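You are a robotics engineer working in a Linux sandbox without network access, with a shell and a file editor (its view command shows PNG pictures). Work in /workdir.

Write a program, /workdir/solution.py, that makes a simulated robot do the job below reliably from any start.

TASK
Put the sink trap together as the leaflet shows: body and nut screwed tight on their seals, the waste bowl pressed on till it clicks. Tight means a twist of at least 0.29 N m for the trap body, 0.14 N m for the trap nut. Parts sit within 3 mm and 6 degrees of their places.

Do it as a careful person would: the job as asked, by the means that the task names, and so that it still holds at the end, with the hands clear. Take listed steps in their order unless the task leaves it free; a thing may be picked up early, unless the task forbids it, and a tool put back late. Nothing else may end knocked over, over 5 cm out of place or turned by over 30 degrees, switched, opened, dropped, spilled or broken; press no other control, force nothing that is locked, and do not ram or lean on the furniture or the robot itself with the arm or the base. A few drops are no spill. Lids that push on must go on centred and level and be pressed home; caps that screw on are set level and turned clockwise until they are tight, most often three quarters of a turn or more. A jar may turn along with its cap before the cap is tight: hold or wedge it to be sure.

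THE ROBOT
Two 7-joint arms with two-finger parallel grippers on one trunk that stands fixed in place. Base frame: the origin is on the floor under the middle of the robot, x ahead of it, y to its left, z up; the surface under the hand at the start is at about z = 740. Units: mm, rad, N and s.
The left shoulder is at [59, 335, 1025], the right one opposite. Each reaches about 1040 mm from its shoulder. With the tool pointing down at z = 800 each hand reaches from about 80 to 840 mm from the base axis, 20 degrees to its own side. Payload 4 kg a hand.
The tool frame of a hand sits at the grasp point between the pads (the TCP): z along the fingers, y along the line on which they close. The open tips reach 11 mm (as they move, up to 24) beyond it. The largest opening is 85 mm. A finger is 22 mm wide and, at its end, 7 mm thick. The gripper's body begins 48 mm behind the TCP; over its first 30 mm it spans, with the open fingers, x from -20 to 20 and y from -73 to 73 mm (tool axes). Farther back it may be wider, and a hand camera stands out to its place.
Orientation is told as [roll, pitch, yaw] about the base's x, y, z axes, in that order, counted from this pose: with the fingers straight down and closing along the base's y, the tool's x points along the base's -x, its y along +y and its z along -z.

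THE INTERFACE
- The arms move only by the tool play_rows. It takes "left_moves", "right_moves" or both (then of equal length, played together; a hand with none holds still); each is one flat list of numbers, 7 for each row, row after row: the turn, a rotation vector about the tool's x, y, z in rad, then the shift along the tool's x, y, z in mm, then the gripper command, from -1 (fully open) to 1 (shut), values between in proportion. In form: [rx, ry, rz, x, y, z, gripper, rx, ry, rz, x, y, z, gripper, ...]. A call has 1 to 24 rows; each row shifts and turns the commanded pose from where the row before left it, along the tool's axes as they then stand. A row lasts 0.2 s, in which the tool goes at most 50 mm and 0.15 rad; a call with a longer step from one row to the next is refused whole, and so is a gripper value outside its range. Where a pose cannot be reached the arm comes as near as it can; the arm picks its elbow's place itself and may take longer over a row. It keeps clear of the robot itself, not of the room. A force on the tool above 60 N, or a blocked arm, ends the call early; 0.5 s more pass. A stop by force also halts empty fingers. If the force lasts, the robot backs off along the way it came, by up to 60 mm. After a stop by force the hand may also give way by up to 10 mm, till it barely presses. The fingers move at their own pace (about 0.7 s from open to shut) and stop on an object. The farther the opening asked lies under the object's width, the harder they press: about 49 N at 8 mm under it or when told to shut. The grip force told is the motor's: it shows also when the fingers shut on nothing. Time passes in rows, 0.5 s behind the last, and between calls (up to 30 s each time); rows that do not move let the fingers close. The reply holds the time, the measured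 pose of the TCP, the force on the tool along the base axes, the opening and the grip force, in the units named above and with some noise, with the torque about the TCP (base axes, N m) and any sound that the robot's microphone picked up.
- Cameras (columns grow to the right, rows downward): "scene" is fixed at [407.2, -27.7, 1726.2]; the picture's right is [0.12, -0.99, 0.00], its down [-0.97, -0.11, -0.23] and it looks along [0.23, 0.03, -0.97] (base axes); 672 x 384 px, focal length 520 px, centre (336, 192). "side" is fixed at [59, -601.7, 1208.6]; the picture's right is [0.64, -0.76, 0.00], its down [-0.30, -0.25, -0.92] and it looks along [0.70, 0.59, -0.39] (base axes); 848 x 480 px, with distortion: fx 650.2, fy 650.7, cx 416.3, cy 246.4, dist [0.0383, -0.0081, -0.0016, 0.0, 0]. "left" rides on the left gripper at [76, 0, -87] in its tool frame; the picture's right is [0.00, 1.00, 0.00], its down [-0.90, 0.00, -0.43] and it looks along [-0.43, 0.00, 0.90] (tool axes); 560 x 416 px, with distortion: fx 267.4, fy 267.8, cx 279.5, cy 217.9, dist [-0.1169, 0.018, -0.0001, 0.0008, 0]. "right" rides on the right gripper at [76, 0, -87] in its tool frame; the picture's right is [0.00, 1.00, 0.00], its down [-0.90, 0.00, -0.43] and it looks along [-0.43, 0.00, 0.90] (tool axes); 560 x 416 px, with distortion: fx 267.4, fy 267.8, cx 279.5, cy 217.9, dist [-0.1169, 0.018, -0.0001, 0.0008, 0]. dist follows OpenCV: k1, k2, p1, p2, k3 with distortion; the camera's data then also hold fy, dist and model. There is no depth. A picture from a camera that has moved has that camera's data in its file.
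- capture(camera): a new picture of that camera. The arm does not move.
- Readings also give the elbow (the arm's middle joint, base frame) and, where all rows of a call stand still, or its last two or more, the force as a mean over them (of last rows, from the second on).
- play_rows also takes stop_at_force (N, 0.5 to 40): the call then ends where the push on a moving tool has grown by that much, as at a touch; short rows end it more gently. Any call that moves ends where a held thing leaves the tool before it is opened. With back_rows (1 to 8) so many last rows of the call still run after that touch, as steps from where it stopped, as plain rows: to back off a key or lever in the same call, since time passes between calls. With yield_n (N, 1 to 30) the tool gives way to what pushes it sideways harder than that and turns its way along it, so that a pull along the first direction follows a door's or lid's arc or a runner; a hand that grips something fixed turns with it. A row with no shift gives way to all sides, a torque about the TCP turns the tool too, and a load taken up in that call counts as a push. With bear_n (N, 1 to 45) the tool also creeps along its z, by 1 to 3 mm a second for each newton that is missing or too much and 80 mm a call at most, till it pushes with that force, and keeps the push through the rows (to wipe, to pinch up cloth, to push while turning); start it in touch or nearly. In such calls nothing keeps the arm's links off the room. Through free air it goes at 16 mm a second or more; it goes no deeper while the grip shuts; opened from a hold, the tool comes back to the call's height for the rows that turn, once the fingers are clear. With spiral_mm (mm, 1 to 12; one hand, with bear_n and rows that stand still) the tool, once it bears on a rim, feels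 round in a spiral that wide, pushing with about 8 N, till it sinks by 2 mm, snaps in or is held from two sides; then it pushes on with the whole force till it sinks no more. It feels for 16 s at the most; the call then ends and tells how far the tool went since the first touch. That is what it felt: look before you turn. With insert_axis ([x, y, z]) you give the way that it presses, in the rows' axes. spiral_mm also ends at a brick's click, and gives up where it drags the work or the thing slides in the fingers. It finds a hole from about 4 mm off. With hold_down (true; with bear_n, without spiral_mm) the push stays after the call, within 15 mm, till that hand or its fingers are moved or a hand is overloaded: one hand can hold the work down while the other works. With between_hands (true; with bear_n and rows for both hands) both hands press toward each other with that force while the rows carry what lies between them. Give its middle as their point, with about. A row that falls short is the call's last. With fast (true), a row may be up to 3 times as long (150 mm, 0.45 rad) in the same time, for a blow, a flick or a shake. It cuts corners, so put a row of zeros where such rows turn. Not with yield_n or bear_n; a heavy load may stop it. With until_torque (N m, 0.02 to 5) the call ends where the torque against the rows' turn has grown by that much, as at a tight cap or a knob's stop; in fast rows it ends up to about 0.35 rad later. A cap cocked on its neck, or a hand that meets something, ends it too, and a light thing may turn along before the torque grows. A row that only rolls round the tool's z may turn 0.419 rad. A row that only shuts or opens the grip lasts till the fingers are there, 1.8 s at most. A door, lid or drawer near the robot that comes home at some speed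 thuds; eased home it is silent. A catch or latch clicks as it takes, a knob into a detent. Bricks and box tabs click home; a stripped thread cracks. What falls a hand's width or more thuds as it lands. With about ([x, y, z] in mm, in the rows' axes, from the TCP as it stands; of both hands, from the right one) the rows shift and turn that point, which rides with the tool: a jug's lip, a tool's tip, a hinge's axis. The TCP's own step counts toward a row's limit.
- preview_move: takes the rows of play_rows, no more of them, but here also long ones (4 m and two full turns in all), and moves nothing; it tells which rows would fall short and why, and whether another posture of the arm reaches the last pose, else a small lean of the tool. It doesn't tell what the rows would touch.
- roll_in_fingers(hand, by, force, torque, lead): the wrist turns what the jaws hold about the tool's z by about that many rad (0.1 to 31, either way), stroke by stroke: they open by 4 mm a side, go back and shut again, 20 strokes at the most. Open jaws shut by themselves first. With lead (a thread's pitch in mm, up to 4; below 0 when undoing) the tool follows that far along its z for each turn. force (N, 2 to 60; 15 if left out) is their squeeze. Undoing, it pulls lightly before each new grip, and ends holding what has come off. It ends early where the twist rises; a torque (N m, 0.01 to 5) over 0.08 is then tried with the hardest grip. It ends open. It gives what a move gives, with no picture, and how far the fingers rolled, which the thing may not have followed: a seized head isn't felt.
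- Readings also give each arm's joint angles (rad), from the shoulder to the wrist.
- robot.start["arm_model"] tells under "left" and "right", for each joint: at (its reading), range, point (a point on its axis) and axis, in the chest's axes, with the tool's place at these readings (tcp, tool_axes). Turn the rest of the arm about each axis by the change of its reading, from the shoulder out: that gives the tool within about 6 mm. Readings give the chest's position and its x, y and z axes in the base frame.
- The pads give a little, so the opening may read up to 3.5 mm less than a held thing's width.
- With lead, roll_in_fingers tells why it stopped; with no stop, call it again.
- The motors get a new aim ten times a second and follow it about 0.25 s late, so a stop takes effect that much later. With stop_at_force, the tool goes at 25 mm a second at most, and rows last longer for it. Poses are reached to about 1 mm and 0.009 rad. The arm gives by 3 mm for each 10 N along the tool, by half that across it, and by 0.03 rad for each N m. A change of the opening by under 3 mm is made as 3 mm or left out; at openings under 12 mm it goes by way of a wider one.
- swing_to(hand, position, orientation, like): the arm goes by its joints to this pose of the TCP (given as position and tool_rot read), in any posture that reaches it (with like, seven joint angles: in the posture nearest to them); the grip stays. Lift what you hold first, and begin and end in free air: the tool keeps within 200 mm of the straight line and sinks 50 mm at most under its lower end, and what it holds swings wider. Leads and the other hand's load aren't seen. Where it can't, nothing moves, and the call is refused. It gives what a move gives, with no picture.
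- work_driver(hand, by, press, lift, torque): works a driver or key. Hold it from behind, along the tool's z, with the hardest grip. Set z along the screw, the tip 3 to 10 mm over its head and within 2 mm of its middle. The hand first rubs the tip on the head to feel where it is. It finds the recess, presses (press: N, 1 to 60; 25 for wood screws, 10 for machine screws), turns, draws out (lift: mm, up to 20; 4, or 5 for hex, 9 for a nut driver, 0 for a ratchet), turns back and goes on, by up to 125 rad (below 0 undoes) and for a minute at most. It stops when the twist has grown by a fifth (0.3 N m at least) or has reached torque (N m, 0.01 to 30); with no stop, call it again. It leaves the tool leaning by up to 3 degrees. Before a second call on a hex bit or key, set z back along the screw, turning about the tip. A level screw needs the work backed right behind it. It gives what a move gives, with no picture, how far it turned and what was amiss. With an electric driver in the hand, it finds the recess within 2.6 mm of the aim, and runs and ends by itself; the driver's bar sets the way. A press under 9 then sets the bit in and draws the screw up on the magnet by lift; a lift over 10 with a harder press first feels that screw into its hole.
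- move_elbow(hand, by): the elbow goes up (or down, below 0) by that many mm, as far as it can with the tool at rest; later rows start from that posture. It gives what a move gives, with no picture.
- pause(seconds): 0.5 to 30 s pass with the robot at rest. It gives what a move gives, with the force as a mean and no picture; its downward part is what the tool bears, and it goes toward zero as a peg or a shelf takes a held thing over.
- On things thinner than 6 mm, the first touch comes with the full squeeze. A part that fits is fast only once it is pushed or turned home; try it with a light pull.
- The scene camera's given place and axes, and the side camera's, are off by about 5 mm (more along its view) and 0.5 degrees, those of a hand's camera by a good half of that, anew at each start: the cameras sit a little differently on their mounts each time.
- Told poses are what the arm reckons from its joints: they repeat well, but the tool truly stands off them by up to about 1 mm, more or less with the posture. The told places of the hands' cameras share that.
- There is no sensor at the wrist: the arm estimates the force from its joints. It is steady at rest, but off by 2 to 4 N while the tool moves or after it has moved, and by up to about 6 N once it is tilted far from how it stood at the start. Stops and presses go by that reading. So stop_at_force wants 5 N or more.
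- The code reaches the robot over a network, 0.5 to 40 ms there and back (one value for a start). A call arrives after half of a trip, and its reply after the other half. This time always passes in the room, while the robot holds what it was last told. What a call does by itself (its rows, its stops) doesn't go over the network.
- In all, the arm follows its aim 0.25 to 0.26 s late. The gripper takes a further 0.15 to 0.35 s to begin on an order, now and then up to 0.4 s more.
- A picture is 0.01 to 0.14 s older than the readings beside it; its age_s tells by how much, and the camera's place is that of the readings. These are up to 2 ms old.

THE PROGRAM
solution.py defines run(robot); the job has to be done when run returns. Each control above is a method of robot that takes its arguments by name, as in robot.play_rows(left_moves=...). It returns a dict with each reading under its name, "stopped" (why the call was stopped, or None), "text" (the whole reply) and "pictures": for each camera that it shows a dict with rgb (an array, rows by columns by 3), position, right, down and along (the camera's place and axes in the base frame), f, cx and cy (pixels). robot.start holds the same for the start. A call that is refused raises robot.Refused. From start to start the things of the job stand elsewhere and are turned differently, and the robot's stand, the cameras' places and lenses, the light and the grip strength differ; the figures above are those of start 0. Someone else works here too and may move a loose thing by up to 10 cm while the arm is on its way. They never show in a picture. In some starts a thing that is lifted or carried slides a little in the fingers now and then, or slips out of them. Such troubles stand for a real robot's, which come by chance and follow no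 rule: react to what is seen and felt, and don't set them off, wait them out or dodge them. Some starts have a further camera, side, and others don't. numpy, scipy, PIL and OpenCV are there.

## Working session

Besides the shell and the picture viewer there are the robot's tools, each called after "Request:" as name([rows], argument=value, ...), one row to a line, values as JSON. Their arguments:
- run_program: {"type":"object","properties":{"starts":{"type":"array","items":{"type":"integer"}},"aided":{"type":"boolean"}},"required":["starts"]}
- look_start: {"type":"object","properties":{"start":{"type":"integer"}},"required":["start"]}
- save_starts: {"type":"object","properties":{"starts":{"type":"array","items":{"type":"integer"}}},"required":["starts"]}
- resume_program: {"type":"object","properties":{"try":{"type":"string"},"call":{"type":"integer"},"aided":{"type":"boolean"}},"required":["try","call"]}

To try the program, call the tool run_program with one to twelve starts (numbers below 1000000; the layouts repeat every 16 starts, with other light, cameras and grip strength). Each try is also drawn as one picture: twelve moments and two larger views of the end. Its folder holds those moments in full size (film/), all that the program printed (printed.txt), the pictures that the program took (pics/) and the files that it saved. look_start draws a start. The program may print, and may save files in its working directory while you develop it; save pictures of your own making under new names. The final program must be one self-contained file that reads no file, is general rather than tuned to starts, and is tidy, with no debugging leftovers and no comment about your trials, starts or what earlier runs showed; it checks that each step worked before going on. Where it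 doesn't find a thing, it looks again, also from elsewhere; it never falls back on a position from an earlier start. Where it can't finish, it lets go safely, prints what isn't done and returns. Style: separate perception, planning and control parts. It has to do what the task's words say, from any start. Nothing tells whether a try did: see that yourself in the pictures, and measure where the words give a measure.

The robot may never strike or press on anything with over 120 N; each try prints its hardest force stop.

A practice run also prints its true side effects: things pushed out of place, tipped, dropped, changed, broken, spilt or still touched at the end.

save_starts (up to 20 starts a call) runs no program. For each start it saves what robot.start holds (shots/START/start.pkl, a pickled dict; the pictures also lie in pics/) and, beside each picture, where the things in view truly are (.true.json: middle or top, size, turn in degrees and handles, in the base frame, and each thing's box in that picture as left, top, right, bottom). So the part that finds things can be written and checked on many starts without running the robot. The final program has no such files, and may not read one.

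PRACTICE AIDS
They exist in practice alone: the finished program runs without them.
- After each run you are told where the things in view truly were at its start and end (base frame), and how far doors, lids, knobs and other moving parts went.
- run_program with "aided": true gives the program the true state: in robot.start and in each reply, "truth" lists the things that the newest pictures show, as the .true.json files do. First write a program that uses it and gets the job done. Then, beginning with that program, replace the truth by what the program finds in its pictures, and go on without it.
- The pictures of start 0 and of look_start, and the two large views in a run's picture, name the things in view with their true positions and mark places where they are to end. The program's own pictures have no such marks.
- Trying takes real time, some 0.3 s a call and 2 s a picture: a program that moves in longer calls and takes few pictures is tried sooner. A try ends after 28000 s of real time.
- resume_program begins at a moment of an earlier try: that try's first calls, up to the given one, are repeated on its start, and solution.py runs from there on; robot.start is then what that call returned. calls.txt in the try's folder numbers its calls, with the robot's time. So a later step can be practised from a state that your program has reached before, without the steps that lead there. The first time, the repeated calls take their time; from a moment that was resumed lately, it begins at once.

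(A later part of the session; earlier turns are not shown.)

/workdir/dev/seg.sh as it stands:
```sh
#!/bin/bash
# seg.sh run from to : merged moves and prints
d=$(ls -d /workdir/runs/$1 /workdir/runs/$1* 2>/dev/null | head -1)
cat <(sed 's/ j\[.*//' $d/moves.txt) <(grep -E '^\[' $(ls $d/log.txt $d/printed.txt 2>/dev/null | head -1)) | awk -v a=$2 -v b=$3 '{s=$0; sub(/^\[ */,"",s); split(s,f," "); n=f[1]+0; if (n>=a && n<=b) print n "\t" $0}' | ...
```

```bash
cd /workdir; grep -v ">>>" runs/045_start32/log.txt | head -40 | cut -c1-210; echo; dev/seg.sh 047_start36 509 560 200 | grep -v ">>>" | head -50
```

```text
[106  196.4] ===== fit_cup_seal
[109  198.1]   and_rider 108l,109r 0.4s: trap 0.79 [418.5   0.4 739.9] tilt0.0 err[-0.5  0.4 -0.1] tt0 || seal 0.00 [427.    1.4 775.8] tilt19.6 err[-15.5 -17.2   9.1] tt80
[119  212.3]   search 115l,117l,119l 3.3s: seal 0.51 [445.5  16.6 767.5] tilt72.3 err[ 5.3  0.  -0.8] tt80 || seal 0.29 [428.6  32.7 772.9] tilt73.7 err[-11.8  16.2   4.5] tt80
[119  212.3]   d_leaning 115l,117l,119l 0.2s: seal 0.71 [439.2  17.1 770.4] tilt79.5 err[-0.9  0.5  1.9] tt80
[119  212.3]   d_leaning 115l,117l,119l 0.3s: seal 0.44 [435.5  25.7 770.8] tilt73.4 err[-4.8  9.3  2.5] tt80
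[121  216.8]   find_near 121l 0.1s: trap 0.80 [418.7   0.3 740. ] tilt0.0 err[-0.3  0.3 -0. ] tt0
[137  240.1]   search 133l,135l,137l 3.4s: seal 0.84 [393.6 -27.4 758.4] tilt41.5 err[-0.2  0.7 -0.9] tt42 || seal 0.47 [394.  -27.  758.3] tilt43.1 err[-2.5 -0.4 -1. ] tt42
[137  240.1]   d_leaning 133l,135l,137l 0.3s: seal 0.82 [393.6 -27.4 758.1] tilt41.3 err[-0.3  0.7 -1.1] tt42
[137  240.1]   d_leaning 133l,135l,137l 0.2s: seal 0.36 [394.  -27.1 758.2] tilt43.3 err[-2.6 -0.4 -1.1] tt42
[143  248.3]   search 139l,141l,143l 3.7s: seal 0.83 [393.3 -27.5 759.2] tilt41.8 err[-0.5  0.6 -0. ] tt42 || seal 0.35 [391.8 -29.3 767. ] tilt73.0 err[-5.3 -3.   6.7] tt42
[143  248.3]   d_leaning 139l,141l,143l 0.3s: seal 0.81 [393.1 -27.3 760.1] tilt42.0 err[-0.7  0.8  0.8] tt42
[143  248.3]   d_leaning 139l,141l,143l 0.2s: seal 0.35 [393.9 -26.8 761.3] tilt75.0 err[-3.1 -0.8  0.9] tt42
[148  261.1]   find_near 148l 0.0s: seal 0.79 [393.6 -27.4 760. ] tilt42.0 err[-0.3  0.7  0.8] tt42
[151  264.7] TROUBLE the jaws did not shut on the cup seal as they should
[159  274.6]   find_near 159l 0.1s: trap 0.82 [359.2 -59.3 739.9] tilt0.0 err[ 0.2  0.7 -0.1] tt0
[171  292.8] ===== fit_cup_seal
[177  298.1]   search 173l,175l,177l 2.7s: seal 0.58 [451.5  10.4 767.3] tilt40.4 err[2.2 1.7 1.1] tt90 || seal 0.35 [467.3  14.8 762.4] tilt59.5 err[19.   5.9 -4.4] tt90
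[177  298.1]   d_leaning 173l,175l,177l 0.2s: seal 0.30 [450.2  10.6 768.7] tilt40.3 err[0.9 1.9 2.5] tt90
[177  298.1]   d_leaning 173l,175l,177l 0.2s: seal 0.30 [462.4  17.2 767.1] tilt60.1 err[14.1  8.4  0.3] tt90
[209  344.1]   search 183l,185r,187l,189r,191l,193r,195l,197r,199l,201r,203l,205r,207l,209r 36.3s: seal 0.84 [452.   13.9 771. ] tilt89.9 err[-0.1  2.9  3. ] tt90 || seal 0.81 [448.3   9.2 770.3] tilt90.8 err[0
[216  382.3]   search 212l,214l,216l 2.9s: seal 0.39 [454.1  12.7 766.6] tilt76.8 err[ 6.1  3.9 -0.9] tt90 || seal 0.37 [446.1  24.3 769.9] tilt76.4 err[-2.  15.6  2.4] tt90
[216  382.3]   d_leaning 212l,214l,216l 0.2s: seal 0.41 [452.4  14.3 769.3] tilt76.6 err[4.3 5.4 1.8] tt90
[216  382.3]   d_leaning 212l,214l,216l 0.2s: seal 0.41 [450.8  18.2 768.4] tilt76.1 err[2.7 9.5 1. ] tt90
[222  390.1]   search 218l,220l,222l 2.8s: seal 0.37 [453.9  13.5 766.6] tilt75.6 err[ 5.9  4.6 -0.8] tt90 || seal 0.36 [448.2  21.5 768.6] tilt76.8 err[ 0.1 12.8  1.1] tt90
[222  390.1]   d_leaning 218l,220l,222l 0.2s: seal 0.39 [452.9  13.7 769. ] tilt76.2 err[4.9 4.8 1.5] tt90
[222  390.1]   d_leaning 218l,220l,222l 0.2s: seal 0.40 [451.6  15.7 768.7] tilt76.8 err[3.6 6.9 1.2] tt90
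[228  397.9]   search 224l,226l,228l 3.2s: seal 0.77 [448.    9.4 768.9] tilt90.3 err[0.1 0.5 0.9] tt90 || seal 0.38 [448.6  20.2 768.2] tilt77.7 err[ 0.5 11.5  0.7] tt90
[228  397.9]   d_leaning 224l,226l,228l 0.2s: seal 0.76 [447.7   9.3 769.7] tilt89.8 err[-0.2  0.3  1.7] tt90
[228  397.9]   d_leaning 224l,226l,228l 0.2s: seal 0.42 [451.3  13.5 769.4] tilt79.1 err[3.3 4.6 1.9] tt90
[230  402.7]   find_near 230l 0.1s: trap 0.81 [420.5  -0.2 740. ] tilt0.0 err[-0.5 -0.2 -0. ] tt0
[246  425.1]   search 242l,244l,246l 3.7s: seal 0.90 [452.2  11.5 770. ] tilt90.1 err[0.1 0.5 2. ] tt90 || seal 0.41 [452.1   8.2 762.6] tilt64.5 err[ 3.8 -0.4 -4.4] tt90
[246  425.1]   d_leaning 242l,244l,246l 0.2s: seal 0.89 [452.   11.5 770.3] tilt90.2 err[-0.1  0.5  2.2] tt90
[246  425.1]   d_leaning 242l,244l,246l 0.2s: seal 0.35 [452.6  13.9 769.3] tilt76.3 err[4.6 5.  1.9] tt90
[246  425.1] TROUBLE there is no way to take the cup seal
[252  434.5]   find_near 252l 0.1s: trap 0.81 [335.1   0.5 739.9] tilt0.0 err[ 0.1  0.5 -0.1] tt0
[263  451.6] ===== fit_cup_seal
[269  457.0]   search 265l,267l,269l 2.9s: seal 0.36 [454.1  12.3 770.9] tilt76.3 err[6.  3.6 3.5] tt90 || seal 0.11 [462.5  13.9 771.1] tilt57.9 err[14.4  4.6  4.3] tt90
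[269  457.0]   d_leaning 265l,267l,269l 0.2s: seal 0.40 [452.2  14.5 769.5] tilt76.3 err[4.2 5.6 2.1] tt90
[269  457.0]   d_leaning 265l,267l,269l 0.2s: seal 0.38 [454.6  12.  771.2] tilt73.4 err[6.5 3.1 3.8] tt90
[301  504.0]   search 275l,277r,279l,281r,283l,285r,287l,289r,291l,293r,295l,297r,299l,301r 36.4s: seal 0.79 [448.1   9.  771.2] tilt90.4 err[0.2 0.  3.2] tt90 || seal 0.20 [444.2  22.8 770.3] tilt88.2 err[-3.5

[509  848.0] ===== fit_pipe_seal
[510  849.7] play r n6  [699.9, -21.4, 889.8] [-0.005, -0.007, -0.002] F[0.5, -0.1, -0.4] T-0.09 g85.3  
[512  851.4] play r n5  [743.8, -135.8, 890.2] [-0.002, -0.005, 0.0] F[1.0, 0.2, -1.5] T-0.09 g85.3  
[514  852.8] play r n4  [725.2, -81.5, 890.1] [-0.004, -0.005, 0.0] F[0.7, 0.1, -0.5] T-0.05 g85.3  
[515  852.8]   search 511r,513r,515r 2.9s: seal 0.81 [787.2 -58.5 739.9] tilt0.0 err[ 0.2  1.5 -0.3] tt180 || seal 0.51 [783.6 -60.3 747.1] tilt13.0 err[-3.4  0.3  6.8] tt180
[515  852.8]   d_leaning 511r,513r,515r 0.2s: seal 0.80 [787.4 -58.5 739.9] tilt1.2 err[ 0.3  1.5 -0.3] tt180
[515  852.8]   d_leaning 511r,513r,515r 0.2s: seal 0.80 [787.2 -58.5 740.2] tilt1.4 err[ 0.1  1.5 -0. ] tt180
[516  852.8]    preview right hand would fall short: row 2 (row 2: joint 4, 7 at its end (1 is at the shoulder); short by 14.0 mm and 0.105 rad; another posture of the arm re
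[518  857.8] play r n1  [725.4, -81.9, 890.1] [-0.002, -0.005, 0.0] F[1.1, -0.5, -1.1] T-0.01 g18.3  
[519  859.1] play r n4  [781.7, -42.9, 890.5] [0.0, -0.297, 0.007] F[2.1, 0.3, -2.3] T-0.04 g18.3  
[520  863.6] play r n20 {saf: 10.0} [780.6, -42.3, 790.8] [0.0, -0.297, 0.009] F[-0.6, 1.8, -0.3] T-0.05 g18.3  
[521  863.6]   find_near 521r 0.0s: seal 0.65 [787.4 -59.1 739.8] tilt0.0 err[ 0.4  0.9 -0.4] tt180
[522  864.5] play r n1  [780.8, -43.0, 791.9] [0.002, -0.297, 0.009] F[-0.1, 1.4, 0.0] T0.05 g18.3  
[523  866.0] play r n5 {saf: 7.0} [788.0, -42.7, 767.7] [0.002, -0.297, 0.009] F[0.0, 0.1, -1.5] T-0.01 g18.3  
[524  867.1] play r n1  [788.7, -41.9, 769.4] [0.002, -0.302, 0.01] F[2.1, 2.0, 2.3] T-0.01 g3.5  
[524  867.1] TROUBLE the jaws did not shut on the pipe seal as they should
[525  868.2] play r n1  [787.4, -43.1, 767.9] [0.002, -0.3, 0.01] F[1.3, 0.6, -1.4] T-0.07 g22.0  
[526  869.2] play l n2  [429.9, 400.1, 1016.6] [-0.002, 0.004, -0.003] F[0.9, 1.5, -3.0] T-0.03 g85.3  
[527  869.9] play l n1  [429.7, 400.1, 1016.6] [-0.002, 0.004, -0.002] F[0.9, 1.4, -3.0] T-0.03 g85.3  
[528  870.8] play r n2  [785.8, -43.0, 776.2] [0.002, -0.302, 0.011] F[0.6, 1.1, -0.8] T-0.05 g22.0  
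[529  873.0] play r n8  [785.2, -42.2, 890.1] [0.002, -0.302, 0.011] F[1.0, 1.3, 0.3] T-0.02 g22.0  
[530  874.0] paus r n0 {'seconds': 0.5} [785.4, -42.7, 889.4] [0.002, -0.3, 0.011] F[0.9, 1.2, 0.3] T-0.01 g22.0  
[530  874.0] ===== fit_pipe_seal
[531  875.5] play r n1  [785.4, -42.7, 889.4] [0.002, -0.3, 0.011] F[1.0, 1.2, 0.3] T-0.01 g85.3  
[532  877.0] play r n5  [700.3, -21.5, 890.1] [0.002, 0.0, -0.004] F[1.2, -0.3, -2.1] T0.08 g85.3  
[534  878.8] play r n5  [744.2, -136.1, 889.9] [0.003, 0.002, -0.005] F[-0.1, -1.5, -1.6] T0.1 g85.3  
[536  880.1] play r n4  [725.7, -81.8, 889.7] [0.0, 0.0, -0.004] F[1.8, 0.4, -0.7] T0.16 g85.3  
[537  880.1]   search 533r,535r,537r 2.8s: seal 0.81 [785.6 -58.7 739.8] tilt0.0 err[-0.4  1.3 -0.4] tt180 || seal 0.50 [781.9 -60.7 747.6] tilt13.1 err[-4.1 -0.1  7.4] tt180
[537  880.1]   d_leaning 533r,535r,537r 0.2s: seal 0.78 [785.6 -58.7 739.8] tilt0.9 err[-0.4  1.2 -0.4] tt180
[537  880.1]   d_leaning 533r,535r,537r 0.2s: seal 0.78 [785.4 -58.7 740.1] tilt1.2 err[-0.6  1.2 -0.1] tt180
[538  880.1]    preview right hand would fall short: row 1, 2 (row 1: joint 4 at its end (1 is at the shoulder); short by 32.0 mm and 0.89 rad; another posture of the arm rea
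[539  880.1]    preview right hand would fall short: row 1, 2 (row 1: joint 4 at its end (1 is at the shoulder); short by 25.0 mm and 1.1 rad; another posture of the arm reac
[540  880.1]    preview right hand would fall short: row 1, 2 (row 1: joint 4 at its end (1 is at the shoulder); short by 32.0 mm and 1.03 rad; another posture of the arm rea
[541  880.1]    preview right hand would fall short: row 1, 2 (row 1: joint 4 at its end (1 is at the shoulder); short by 34.0 mm and 0.908 rad; another posture of the arm re
[542  880.1]    preview right hand would fall short: row 1, 2 (row 1: joint 4 at its end (1 is at the shoulder); short by 23.0 mm and 1.187 rad; another posture of the arm re
[543  880.1]    preview right hand would fall short: row 1, 2 (row 1: joint 4 at its end (1 is at the shoulder); short by 28.0 mm and 1.169 rad; another posture of the arm re
[544  880.1]    preview right hand would fall short: row 1, 2 (row 1: joint 4 at its end (1 is at the shoulder); short by 30.0 mm and 1.1 rad; another posture of the arm reac
[545  880.1]    preview right hand would fall short: row 1 (row 1: joint 4 at its end (1 is at the shoulder); short by 14.0 mm and 0.942 rad; another posture of the arm reach
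[546  880.1]    preview right hand would fall short: row 1 (row 1: joint 4 at its end (1 is at the shoulder); short by 24.0 mm and 1.274 rad; another posture of the arm reach
[547  880.1]    preview right hand would fall short: row 1 (row 1: joint 4 at its end (1 is at the shoulder); short by 25.0 mm and 1.257 rad; another posture of the arm reach
[548  880.1]    preview right hand would fall short: row 1 (row 1: joint 4 at its end (1 is at the shoulder); short by 20.0 mm and 1.274 rad; another posture of the arm reach
[549  880.1]    preview right hand would fall short: row 1 (row 1: joint 4 at its end (1 is at the shoulder); short by 22.0 mm and 1.274 rad; another posture of the arm reach
[551  885.1] play r n1  [725.8, -82.1, 889.7] [0.002, 0.002, -0.005] F[1.7, 0.2, -0.6] T0.16 g17.7  
[552  887.5] play r n24  [726.5, -81.6, 889.9] [0.002, 0.012, -0.26] F[2.0, 0.6, -0.4] T0.04 g17.7  right hand out of reach, approached as far as the arm can: row 9 (row 9: joint 4 at its end (1 is at
[552  887.5] TROUBLE the right hand does not reach where it should
[553  888.4] play l n2  [429.5, 400.2, 1024.4] [-0.002, 0.004, -0.002] F[1.3, 0.3, -2.8] T-0.1 g85.3  
[554  889.1] play l n1  [429.7, 400.1, 1024.2] [-0.002, 0.004, -0.002] F[1.2, 0.3, -2.8] T-0.1 g85.3  
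[555  890.3] play r n3  [720.8, -84.6, 897.6] [0.002, 0.011, -0.26] F[1.0, 0.2, -0.6] T-0.02 g17.7  
[556  891.0] play r n1  [720.6, -84.4, 897.4] [0.002, 0.011, -0.26] F[1.1, 0.3, -0.6] T-0.02 g17.7  
[557  892.0] paus r n0 {'seconds': 0.5} [720.5, -84.4, 897.4] [0.002, 0.011, -0.26] F[1.1, 0.4, -0.7] T-0.01 g17.7  
```

```bash
cd /workdir; grep -B4 "TROUBLE the jaws" <(dev/seg.sh 047_start36 509 780 170 | grep -v ">>>") | grep -v "find_near"; cat dev/x_ring.py | head -30; dev/seg.sh 045_start32 120 132 170;  dev/seg.sh 045_start32 146 152 170
```

```text
[522  864.5] play r n1  [780.8, -43.0, 791.9] [0.002, -0.297, 0.009] F[-0.1, 1.4, 0.0] T0.05 g18.3  
[523  866.0] play r n5 {saf: 7.0} [788.0, -42.7, 767.7] [0.002, -0.297, 0.009] F[0.0, 0.1, -1.5] T-0.01 g18.3  
[524  867.1] play r n1  [788.7, -41.9, 769.4] [0.002, -0.302, 0.01] F[2.1, 2.0, 2.3] T-0.01 g3.5  
[524  867.1] TROUBLE the jaws did not shut on the pipe seal as they should
--
[581  924.1] play r n1  [787.0, -38.9, 789.4] [-0.003, -0.501, -0.719] F[1.6, 0.9, 0.2] T0.11 g18.3  
[582  925.6] play r n5 {saf: 7.0} [796.0, -45.6, 771.7] [0.0, -0.503, -0.721] F[-1.5, 1.3, 4.1] T0.12 g18.3  
[583  926.9] play r n1  [796.2, -46.8, 768.3] [0.0, -0.503, -0.721] F[1.2, 0.0, -2.1] T0.12 g3.5  
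[583  926.9] TROUBLE the jaws did not shut on the pipe seal as they should
--
[621  955.0] play r n1  [773.7, -47.7, 791.3] [0.004, -0.298, 0.38] F[1.1, 0.5, -0.2] T0.1 g18.3  
[622  956.5] play r n5 {saf: 7.0} [780.5, -45.7, 768.0] [0.004, -0.298, 0.382] F[-0.1, 1.2, -0.7] T-0.03 g18.3  
[623  958.2] play r n1  [781.0, -45.0, 769.2] [-0.007, -0.3, 0.386] F[1.8, -0.5, -0.1] T-0.04 g3.5  
[623  958.2] TROUBLE the jaws did not shut on the pipe seal as they should
--
[723 1044.3] play r n1  [788.9, -46.0, 790.5] [0.0, -0.3, -0.524] F[0.5, 1.2, 0.2] T-0.08 g18.0  
[724 1045.8] play r n5 {saf: 7.0} [794.9, -50.3, 768.1] [0.0, -0.3, -0.524] F[0.0, -0.3, -0.7] T0.14 g18.0  
[725 1047.1] play r n1  [795.2, -49.8, 768.6] [0.0, -0.3, -0.524] F[1.5, 0.4, 2.0] T0.07 g3.5  
[725 1047.1] TROUBLE the jaws did not shut on the pipe seal as they should
--
[760 1074.9] play r n1  [766.0, -54.0, 789.0] [0.002, -0.499, 0.428] F[0.7, -1.5, 0.0] T0.16 g18.8  
[761 1076.5] play r n5 {saf: 7.0} [776.8, -49.5, 767.8] [0.002, -0.499, 0.428] F[2.5, -0.5, -0.3] T0.19 g18.8  
[762 1077.6] play r n1  [776.9, -49.6, 767.7] [0.002, -0.499, 0.428] F[2.8, 0.3, -0.3] T0.18 g3.5  
[762 1077.6] TROUBLE the jaws did not shut on the pipe seal as they should

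def _truth(part):
    t = DEV.truth[part.name]; return t['centre'], t['tilt']
def ring_test(self):
    arm, bench = self.left, self.bench
    part = PIPE_SEAL if PIPE in bench.fitted else CUP_SEAL
    self.take_sides(arm)
    self.pick(arm, part)
    for k in range(4):
        spot = np.array([385., 160, 740])
        goal = tool_for(arm.load, spot + [0, 0, 7], pointing_down(spot)); self.travel(arm, goal.raised(22)); arm.feel(goal, speed=2.0)
        self.let_go(arm, 30); bench.loose[part] = standing(bench.loose[part])
        self.set_on_trap(arm, part, 0)
        above = self.sight_rider(arm, part, askew=True)
        print('RES', above, _truth(part), _truth(CUP), bench.loose[part].middle - bench.base.p)
        if k == 3 or (part is CUP_SEAL and above < 8): break
        arm.grip(GRIPS[part].opening + 6)
        self.take(arm, part, 0.0, 30)
    self.seat_seal(arm, part, *((34.3, 24.0) if part is PIPE_SEAL else (51.0, 12.0)))
    raise SystemExit
setattr(Job, START_AT, ring_test); ring_test.__name__ = START_AT
[120  216.8] play l n1  [418.4, -0.0, 890.2] [0.0, 0.002, 0.0] F[-0.2, 0.6, 1.2] T0.14 g85.2  
[121  216.8]   find_near 121l 0.1s: trap 0.80 [418.7   0.3 740. ] tilt0.0 err[-0.3  0.3 -0. ] tt0
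[123  218.8] play l n7  [419.0, -0.3, 890.2] [0.0, -0.002, 0.597] F[-0.4, 1.1, 1.2] T0.15 g85.2  
[124  222.3] play l n15 {saf: 10.0} [419.0, 0.3, 814.8] [0.002, -0.002, 0.595] F[2.2, 0.7, 2.4] T0.24 g85.2  
[125  223.0] play l n1  [419.1, 0.2, 815.2] [0.0, -0.002, 0.595] F[2.1, 0.7, 2.3] T0.24 g85.2  
[126  225.1] play l n8 {saf: 7.0} [419.1, -0.3, 779.3] [0.0, -0.002, 0.595] F[3.4, 1.0, 2.6] T0.25 g85.2  
[127  225.8] play l n1  [418.8, 0.3, 778.5] [0.0, -0.002, 0.606] F[2.6, 0.4, 2.5] T0.22 g85.2  
[128  227.6] play l n1  [418.5, 0.6, 779.5] [-0.003, 0.004, 0.604] F[3.0, 1.3, 2.2] T0.18 g57.6  
[129  231.5] play l n17  [359.5, -59.7, 779.5] [-0.003, 0.004, 0.604] F[3.4, 2.4, 2.9] T0.12 g57.6  
[130  232.8] play l n1  [359.5, -59.7, 779.5] [-0.003, 0.004, 0.604] F[3.3, 2.5, 2.9] T0.1 g84.5  
[131  234.3] play l n5  [360.3, -59.8, 827.9] [-0.003, 0.003, 0.605] F[-0.4, 0.9, -0.3] T0.01 g84.5  
[132  237.0] play l n11  [420.6, 89.0, 890.1] [-0.002, 0.0, -0.002] F[0.6, 0.1, -0.6] T0.01 g84.5  
[146  257.0] play l n12  [392.9, 8.9, 890.1] [0.0, 0.299, 0.758] F[2.0, 0.9, 0.9] T0.12 g17.6  
[147  261.1] play l n18 {saf: 10.0} [392.9, 8.5, 804.6] [0.002, 0.3, 0.765] F[1.7, -0.9, 0.8] T0.2 g17.6  
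[148  261.1]   find_near 148l 0.0s: seal 0.79 [393.6 -27.4 760. ] tilt42.0 err[-0.3  0.7  0.8] tt42
[149  261.9] play l n1  [393.3, 8.5, 805.0] [0.0, 0.298, 0.765] F[1.5, -0.5, 0.7] T0.2 g17.6  
[150  263.4] play l n5 {saf: 7.0} [388.0, 3.4, 781.1] [0.002, 0.3, 0.765] F[1.4, 0.5, 1.6] T0.01 g17.6  
[151  264.7] play l n1  [388.9, 3.4, 781.7] [0.002, 0.3, 0.765] F[0.3, -0.1, 1.5] T-0.04 g2.9  
[151  264.7] TROUBLE the jaws did not shut on the cup seal as they should
[151  264.7] >>> fit cup seal: the jaws did not shut on the cup seal as they should
[152  265.8] play l n1  [388.9, 3.4, 781.7] [0.002, 0.3, 0.765] F[0.2, -0.2, 1.5] T-0.04 g20.8  
```

```bash
cd /workdir; wc -l src/*; ls dev runs | head -150
```

```text
   14 src/00_head.py
  109 src/10_geometry.py
  266 src/20_models.py
  219 src/30_vision.py
  219 src/35_find.py
  134 src/38_bench.py
  251 src/40_control.py
  248 src/50_plan.py
  443 src/55_skills.py
  243 src/60_job.py
 2146 total
dev:
ba.py
base.py
build.py
c1.py
c2.py
c3.py
cams.pkl
case.py
crop.py
cu.py
e1.py
e10.py
e11.py
e12.py
e13.py
e14.py
e15.py
e16.py
e17.py
e18.py
e19.py
e2.py
e20.py
e21.py
e22.py
e23.py
e24.py
e3.py
e4.py
e5.py
e6.py
e7.py
e8.py
e9.py
ed.py
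geo.py
hook.py
ik.py
last.sh
m1.py
m2.py
m3.py
m4.py
mos.py
seg.sh
sf.py
showfit.py
src_v1
src_v2
src_v3
t1.py
t2.py
t3.py
t4.py
t5.py
t6.py
t7.py
t8.py
t9.py
vt.py
x_drop.py
x_probe.py
x_ring.py

runs:
002_start3
003_start3
004_start3
005_start3
006_start3
007_start3
008_start3
009_start3
010_start3
011_start3
012_start13
012_start5
013_start0
013_start11
013_start15
013_start3
013_start7
013_start9
014_start3
015_start13
015_start5
016_start5
017_start5
018_start5
019_start5
020_start5
021_start5
022_start5
023_start5
024_start5
025_start5
026_start5
027_start5
028_start5
029_start5
030_start5
031_start5
032_start5
033_start5
034_start5
035_start0
035_start3
035_start8
036_start0
037_start0
038_start0
038_start1
038_start10
038_start11
038_start12
038_start2
038_start3
038_start4
038_start6
038_start7
038_start8
038_start9
039_start8
040_start11
040_start3
040_start6
040_start8
041_start11
041_start6
042_start11
042_start6
043_start16
043_start17
043_start18
043_start19
043_start20
043_start21
043_start23
043_start24
043_start25
043_start29
043_start30
043_start31
044_start32
044_start33
044_start34
044_start35
044_start36
044_start37
```

```bash
cd /workdir; cat src/00_head* src/10_geo* src/20_models*
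```

```text
"""Assemble the sink trap with two arms.

Sections: geometry, models of the parts and hands, perception, control, planning, the job.
Units are mm, rad, N and N m; poses are in the robot's base frame unless named otherwise.
"""
import copy
import re
from collections import namedtuple
from functools import lru_cache

import cv2
import numpy as np
from scipy.spatial.transform import Rotation


# ======================================================================================
# Geometry
# ======================================================================================

UP = np.array([0.0, 0.0, 1.0])
FINGERS_DOWN = np.diag([-1.0, 1.0, -1.0])


def unit(v):
    v = np.asarray(v, float)
    return v / np.maximum(np.linalg.norm(v, axis=-1, keepdims=True), 1e-9)


def wrap(angle, period=2 * np.pi):
    """The angle's equivalent that is nearest to zero."""
    return (angle + period / 2) % period - period / 2


def level(heading):
    """The level unit vector with this heading."""
    return np.array([np.cos(heading), np.sin(heading), 0.0])


def heading_of(v):
    return float(np.arctan2(v[1], v[0]))


def turn(rotvec):
    return cv2.Rodrigues(np.asarray(rotvec, float))[0]


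def rotvec_of(R):
    return Rotation.from_matrix(R).as_rotvec()


def angle_between(R, S):
    return float(np.linalg.norm(rotvec_of(R.T @ S)))


def turn_between(a, b):
    """The smallest turn that takes direction a to direction b."""
    axis = np.cross(a, b)
    if np.linalg.norm(axis) < 1e-9:
        axis = 1e-9 * np.cross(a, [0.6, 0.8, 0.0])
    return turn(unit(axis * 1e9) * np.arctan2(np.linalg.norm(axis), np.dot(a, b)))


class Pose:
    """A place p and an orientation R, whose columns are the frame's axes."""

    def __init__(self, p=(0, 0, 0), R=None):
        self.p = np.array(p, float)
        self.R = np.eye(3) if R is None else np.array(R, float)

    def __matmul__(self, other):
        return Pose(self.p + self.R @ other.p, self.R @ other.R)

    def inverse(self):
        return Pose(-self.R.T @ self.p, self.R.T)

    def to_world(self, points):
        return np.asarray(points, float) @ self.R.T + self.p

    def to_local(self, points):
        return (np.asarray(points, float) - self.p) @ self.R

    def shifted(self, by):
        return Pose(self.p + by, self.R)

    def raised(self, by):
        return self.shifted(by * UP)

    def at_height(self, z):
        return self.raised(z - self.p[2])

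    def advanced(self, by):
        return self.shifted(by * self.axis)

    def turned(self, rotvec, about=None):
        """Turned by a rotation vector in the outer frame's axes, about a point."""
        about = self.p if about is None else about
        R = turn(rotvec)
        return Pose(about + R @ (self.p - about), R @ self.R)

    @property
    def axis(self):
        return self.R[:, 2]

    @property
    def tilt(self):
        return float(np.arccos(np.clip(self.R[2, 2], -1, 1)))


def upright(x, y, z, yaw=0.0):
    return Pose([x, y, z], turn(yaw * UP))


def pointing_down(p, yaw=0.0, pitch=0.0):
    """A tool pose with the fingers down; a positive pitch lifts the hand's camera."""
    return Pose(p, turn(yaw * UP) @ turn([0, pitch, 0]) @ FINGERS_DOWN)


def pointing_sideways(p, heading, dip):
    """A tool pose along a heading, dipped below level, with the hand's camera on top."""
    z = np.cos(dip) * level(heading) - np.sin(dip) * UP
    x = np.sin(dip) * level(heading) + np.cos(dip) * UP
    return Pose(p, np.column_stack([x, np.cross(z, x), z]))


# ======================================================================================
# Models of the parts and the hands
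# ======================================================================================

TABLE = 740.0
TRAY_FLOOR = TABLE + 4.0
TRAY_RAILS = TABLE + 12.0

Contour = namedtuple("Contour", "points tangents outward weights")


class Lathe:
    """A solid of revolution about z, given by its anticlockwise (radius, height) outline."""

    SPACING = 3.0
    CELL = 0.25

    def __init__(self, outline, bands=(), creases=True):
        self.outline = np.array(outline, float)
        self.radius, self.height = self.outline.max(axis=0)
        self.bands, self.creases = bands, creases
        sides = unit(np.roll(self.outline, -1, axis=0) - self.outline)
        self.normals = np.column_stack([sides[:, 1], -sides[:, 0]])
        size = np.ceil(self.outline.max(axis=0) / self.CELL).astype(int) + 3
        self.section = np.zeros(size[::-1], np.uint8)
        corners = np.round(self.outline / self.CELL + [0, 1]).astype(np.int32)
        cv2.fillPoly(self.section, [corners], 1)
        self.section = cv2.erode(self.section, np.ones((5, 5), np.uint8))

    def contains(self, points):
        rows, cols = self.section.shape
        col = np.hypot(points[..., 0], points[..., 1]) / self.CELL + 0.5
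        row = points[..., 2] / self.CELL + 1.5
        return self.section[np.clip(row, 0, rows - 1).astype(int), np.minimum(col, cols - 1).astype(int)] > 0

    def _circle(self, r, z):
        angles = np.linspace(0, 2 * np.pi, max(12, int(2 * np.pi * r / self.SPACING)), endpoint=False)
        radial = np.column_stack([np.cos(angles), np.sin(angles), 0 * angles])
        return r * radial + z * UP, radial

    def contour(self, eye):
        """Rims and wall outlines that face the eye, as a list of contours."""
        found = []
        for i, (r, z) in enumerate(self.outline):
            before, after = self.normals[i - 1], self.normals[i]
            bend = before[0] * after[1] - before[1] * after[0]
            if r > 0 and bend > 0.05:
                points, radial = self._circle(r, z)
                fronts = sum(np.sum((n[0] * radial + n[1] * UP) * (eye - points), axis=1) > 0
                             for n in (before, after))
                weights = np.choose(fronts, [0.0, 1.0, 0.4 * (self.creases and bend > 0.8)])
                corner = before + after
                found.append(Contour(points, np.cross(UP, radial), corner[0] * radial + corner[1] * UP, weights))
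            found += self._wall(i, eye)
        for r, z in self.bands:
            points, radial = self._circle(r, z)
            facing = np.sum(radial * unit(eye - points), axis=1) > 0.1
            found.append(Contour(points, np.cross(UP, radial), radial, 0.7 * facing))
        return found

    def _wall(self, i, eye):
        """The two lines along which the eye grazes side i of the outline."""
        a, b, n = self.outline[i], self.outline[(i + 1) % len(self.outline)], self.normals[i]
        if n[0] < 0.3 or a[0] == 0:
            return []
        cosine = (n[0] * a[0] + n[1] * (a[1] - eye[2])) / (n[0] * max(np.hypot(*eye[:2]), 1e-6))
        count = int(np.linalg.norm(b - a) / self.SPACING)
        if abs(cosine) > 0.95 or count == 0:
            return []
        rz = a + np.outer((np.arange(count) + 0.5) / count, b - a)
        lines = []
        for side in (-1, 1):
            radial = level(heading_of(eye) + side * np.arccos(cosine))
            along = unit((b - a)[0] * radial + (b - a)[1] * UP)
            lines.append(Contour(np.outer(rz[:, 0], radial) + np.outer(rz[:, 1], UP), np.tile(along, (count, 1)),
                                 np.tile(n[0] * radial + n[1] * UP, (count, 1)), np.ones(count)))
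        return lines

    def skin(self, spacing):
        """Points spread over the surface."""
        points = []
        for a, b in zip(self.outline, np.roll(self.outline, -1, axis=0)):
            count = max(1, int(np.linalg.norm(b - a) / spacing))
            for share in (np.arange(count) + 0.5) / count:
                r, z = a + share * (b - a)
                if r > 0:
                    points.append(self._circle(r, z)[0][::int(spacing / self.SPACING)])
        return np.concatenate(points)


class Part:
    """A part of the trap. Its frame has the origin in the middle of its foot and z up its axis."""

    def __init__(self, name, tone, main, extras=()):
        self.name, self.tone = name, tone
        self.pieces = [(main, Pose()), *extras]
        self.has_spout = any(pose.tilt > 1 for _, pose in self.pieces)
        self.radius = main.radius
        self.height = max(pose.p[2] + lathe.height for lathe, pose in self.pieces if pose.tilt < 1)
        self.skin = np.concatenate([pose.to_world(lathe.skin(6.0)) for lathe, pose in self.pieces])
        self.middle = self.height / 2 * UP
        self.reach = np.linalg.norm(self.skin - self.middle, axis=1).max() + 3

    def contains(self, points):
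        return np.any([lathe.contains(pose.to_local(points)) for lathe, pose in self.pieces], axis=0)

    def contour(self, eye):
        """The edges that face an eye, both in the part's frame."""
        found = [Contour(pose.to_world(c.points), c.tangents @ pose.R.T, c.outward @ pose.R.T, c.weights)
                 for lathe, pose in self.pieces for c in lathe.contour(pose.to_local(eye))]
        whole = Contour(*map(np.concatenate, zip(*found)))
        return select(whole, whole.weights > 0)


def select(record, keep):
    return type(record)(*(field[keep] for field in record))


CUP = Part("trap cup", "white", Lathe(
    [(0, 0), (28.6, 0), (29.4, 3), (29.4, 31), (28.9, 36.2), (24.4, 36.2), (24.1, 53.7), (20.8, 54), (20.8, 3),
     (0, 3)]))
CUP_SEAL = Part("cup seal", "red", Lathe([(25.3, 0.4), (28.9, 0.3), (29, 4.7), (25.1, 4.4)], creases=False))
BODY = Part("trap body", "white", Lathe(
    [(25, 0), (29.1, 0), (29.3, 15), (26, 15), (26.2, 56.2), (20, 56.2), (19.6, 73.6), (16.6, 73.5), (16.5, 15),
     (25, 15)]),
    extras=[(Lathe([(13, 0), (16, 0), (16, 34), (13, 34)]), Pose([22, 0, 38], turn([0, np.pi / 2, 0])))])
PIPE = Part("dip pipe", "grey", Lathe([(13, 0), (16, 0), (16, 99.6), (12.9, 99.8)], bands=[(16, 85), (16, 91)]))
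PIPE_SEAL = Part("pipe seal", "blue", Lathe([(16.4, 0.5), (19.7, 0.3), (19.8, 5.6), (16.3, 5.4)], creases=False))
NUT = Part("trap nut", "white", Lathe([(21, 0), (25.1, 0), (25.1, 21.1), (16.4, 21.8), (16.6, 19.1), (21, 19.1)]))
BOWL = Part("waste bowl", "black", Lathe(
    [(16.4, 0), (19.4, 0), (19.5, 20), (26, 24.7), (26, 37.2), (28.7, 37.2), (28.8, 41.8), (23, 41.5), (23, 26),
     (13, 19), (13, 16), (16.4, 16)]))
STRAINER = Part("waste strainer", "steel", Lathe(
    [(0, 0), (21, 0), (22, 14.8), (29.4, 14.8), (29.4, 16.3), (21.2, 17), (20, 3), (0, 3)]))
STOPPER = Part("waste stopper", "steel", Lathe(
    [(0, 0), (18.8, 0), (18.4, 9.8), (6.5, 12), (6.8, 29.8), (5.3, 31.8), (0, 31.8)]))
PARTS = [CUP, CUP_SEAL, BODY, PIPE, PIPE_SEAL, NUT, BOWL, STRAINER, STOPPER]
SEALS = (CUP_SEAL, PIPE_SEAL)

# Height of each part's foot above the table in the finished trap.
SEAT = {CUP: 0.0, CUP_SEAL: 36.2, BODY: 41.0, PIPE: 71.0, PIPE_SEAL: 115.0, NUT: 103.2, BOWL: 155.0,
        STRAINER: 183.0, STOPPER: 186.0}
# The tilt at which a part lies on its side, and the tilt from which it safely rights itself.
SIDE_TILT = {CUP: 1.57, CUP_SEAL: 1.57, BODY: 1.64, PIPE: 1.57, PIPE_SEAL: 1.57, NUT: 1.57, BOWL: 1.33,
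             STRAINER: 1.3, STOPPER: 2.11}
STEADY_TILT = {CUP: 0.4, CUP_SEAL: 1.2, BODY: 0.3, PIPE: 0.1, PIPE_SEAL: 1.2, NUT: 0.6, BOWL: 0.4,
               STRAINER: 0.7, STOPPER: 0.6}


@lru_cache(maxsize=None)
def assembly(parts):
    """The first parts of the trap, put together, as one part."""
    pieces = [(lathe, pose.raised(SEAT[part])) for part in parts for lathe, pose in part.pieces]
    return Part("trap", "any", pieces[0][0], pieces[1:])


class Placed(namedtuple("Placed", "part pose")):
    """A part at a pose."""

    @property
    def middle(self):
        return self.pose.to_world(self.part.middle)

    @property
    def skin(self):
        return self.pose.to_world(self.part.skin)

    @property
    def bottom(self):
        """The height of the part's lowest point."""
        frames = [(lathe, self.pose @ pose) for lathe, pose in self.part.pieces]
        return min(frame.p[2] + np.min(lathe.outline @ [-np.sin(frame.tilt), np.cos(frame.tilt)])
                   for lathe, frame in frames)

    def shifted(self, by):
        return Placed(self.part, self.pose.shifted(by))

    def turned(self, rotvec):
        """Turned about its middle."""
        return Placed(self.part, self.pose.turned(rotvec, self.middle))

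    def resting_on(self, point):
        """Shifted so that its middle is over a point, and its lowest point at that height."""
        return self.shifted(point - np.array([*self.middle[:2], self.bottom]))

    def hides(self, points, eye):
        """Which of the points the part hides from the eye."""
        points, eye = self.pose.to_local(points), self.pose.to_local(eye)
        rays = unit(eye - points)
        nearest = np.sum((self.part.middle - points) * rays, axis=1)
        miss = np.linalg.norm(points + nearest[:, None] * rays - self.part.middle, axis=1)
        near = (miss < self.part.reach) & (nearest > -self.part.reach)
        steps = np.maximum(nearest[near, None] + np.arange(-self.part.reach, self.part.reach, 1.5), 0.0)
        hidden = np.zeros(len(points), bool)
        hidden[near] = self.part.contains(points[near, None] + steps[..., None] * rays[near, None]).any(axis=1)
        return hidden

    def clearance(self, points):
        """The distance from the cylinders round the part's pieces to the nearest of the points."""
        nearest = 1e9
        for lathe, pose in self.part.pieces:
            local = (self.pose @ pose).to_local(points)
            across = np.maximum(np.hypot(local[:, 0], local[:, 1]) - lathe.radius, 0)
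            along = np.maximum(np.abs(local[:, 2] - lathe.height / 2) - lathe.height / 2, 0)
            nearest = np.hypot(across, along).min(initial=nearest)
        return float(nearest)

    def seen_from(self, frame):
        return Placed(self.part, frame.inverse() @ self.pose)

    def carried_by(self, frame):
        return Placed(self.part, frame @ self.pose)


def rest_poses(part, floor, tumbled=False):
    """A part over the origin: standing on a floor, and if tumbled also lying or leaning every way."""
    turns = [np.eye(3)]
    if tumbled and part in SEALS:
        turns += [turn(tilt * level(k * np.pi / 8)) for tilt in (0.65, 1.0, 1.35) for k in range(16)]
    elif tumbled:
        turns += [turn([0, np.pi, 0])]
        turns += [turn(k * np.pi / 12 * UP) @ turn([0, SIDE_TILT[part], 0]) @ turn(np.pi / 2 * UP) for k in range(24)]
    return [Placed(part, Pose(R=R)).resting_on(floor * UP) for R in turns]


def fingertip_reach(gap):
    """How far the fingertips stand beyond the grasp point at this opening."""
    return np.sqrt(57.5 ** 2 - (37 - (85 - gap) / 2) ** 2) - 33.0


class Gripper(namedtuple("Gripper", "pose gap")):
    """A hand at a pose, as boxes in its tool frame."""

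    def boxes(self, with_camera=True):
        inner, tip = self.gap / 2, fingertip_reach(self.gap)
        finger = [((-11, inner, tip - 38), (11, inner + 7.5, tip)),
                  ((-14, inner, tip - 62), (14, inner + 16, tip - 22)),
                  ((-18, inner, tip - 66), (18, inner + 32, tip - 38)),
                  ((-18, min(inner, 22) - 8, -92), (18, 75, min(tip - 52, -38)))]
        boxes = finger + [((x0, -y1, z0), (x1, -y0, z1)) for (x0, y0, z0), (x1, y1, z1) in finger]
        boxes += [((-22, -40, -105), (22, 40, -52)), ((-58, -40, -330), (40, 40, -82))]
        if with_camera:
            boxes += [((35, -20, -125), (100, 20, -75))]
        return np.array(boxes, float)

    @property
    def skin(self):
        shares = np.array(np.meshgrid(*[np.linspace(0, 1, 4)] * 3)).reshape(3, -1).T
        return self.pose.to_world(np.concatenate([low + shares * (high - low) for low, high in self.boxes()]))

    def hides(self, points, eye, margin=1.0):
        points, eye = self.pose.to_local(points), self.pose.to_local(eye)
        boxes = self.boxes(with_camera=np.linalg.norm(eye - [76, 0, -87]) > 20)
        rays = (eye - points)[:, None] + 1e-9
        a = (boxes[:, 0] - margin - points[:, None]) / rays
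        b = (boxes[:, 1] + margin - points[:, None]) / rays
        enter, leave = np.minimum(a, b).max(axis=2), np.maximum(a, b).min(axis=2)
        return ((enter < leave) & (leave > 0) & (enter < 1)).any(axis=1)

    def clearance(self, points):
        """The distance from the hand to the nearest of the points."""
        points, boxes = self.pose.to_local(points)[:, None], self.boxes()
        outside = np.maximum(np.maximum(boxes[:, 0] - points, points - boxes[:, 1]), 0)
        return float(np.sqrt(np.sum(outside ** 2, axis=2).min(initial=1e9)))
```

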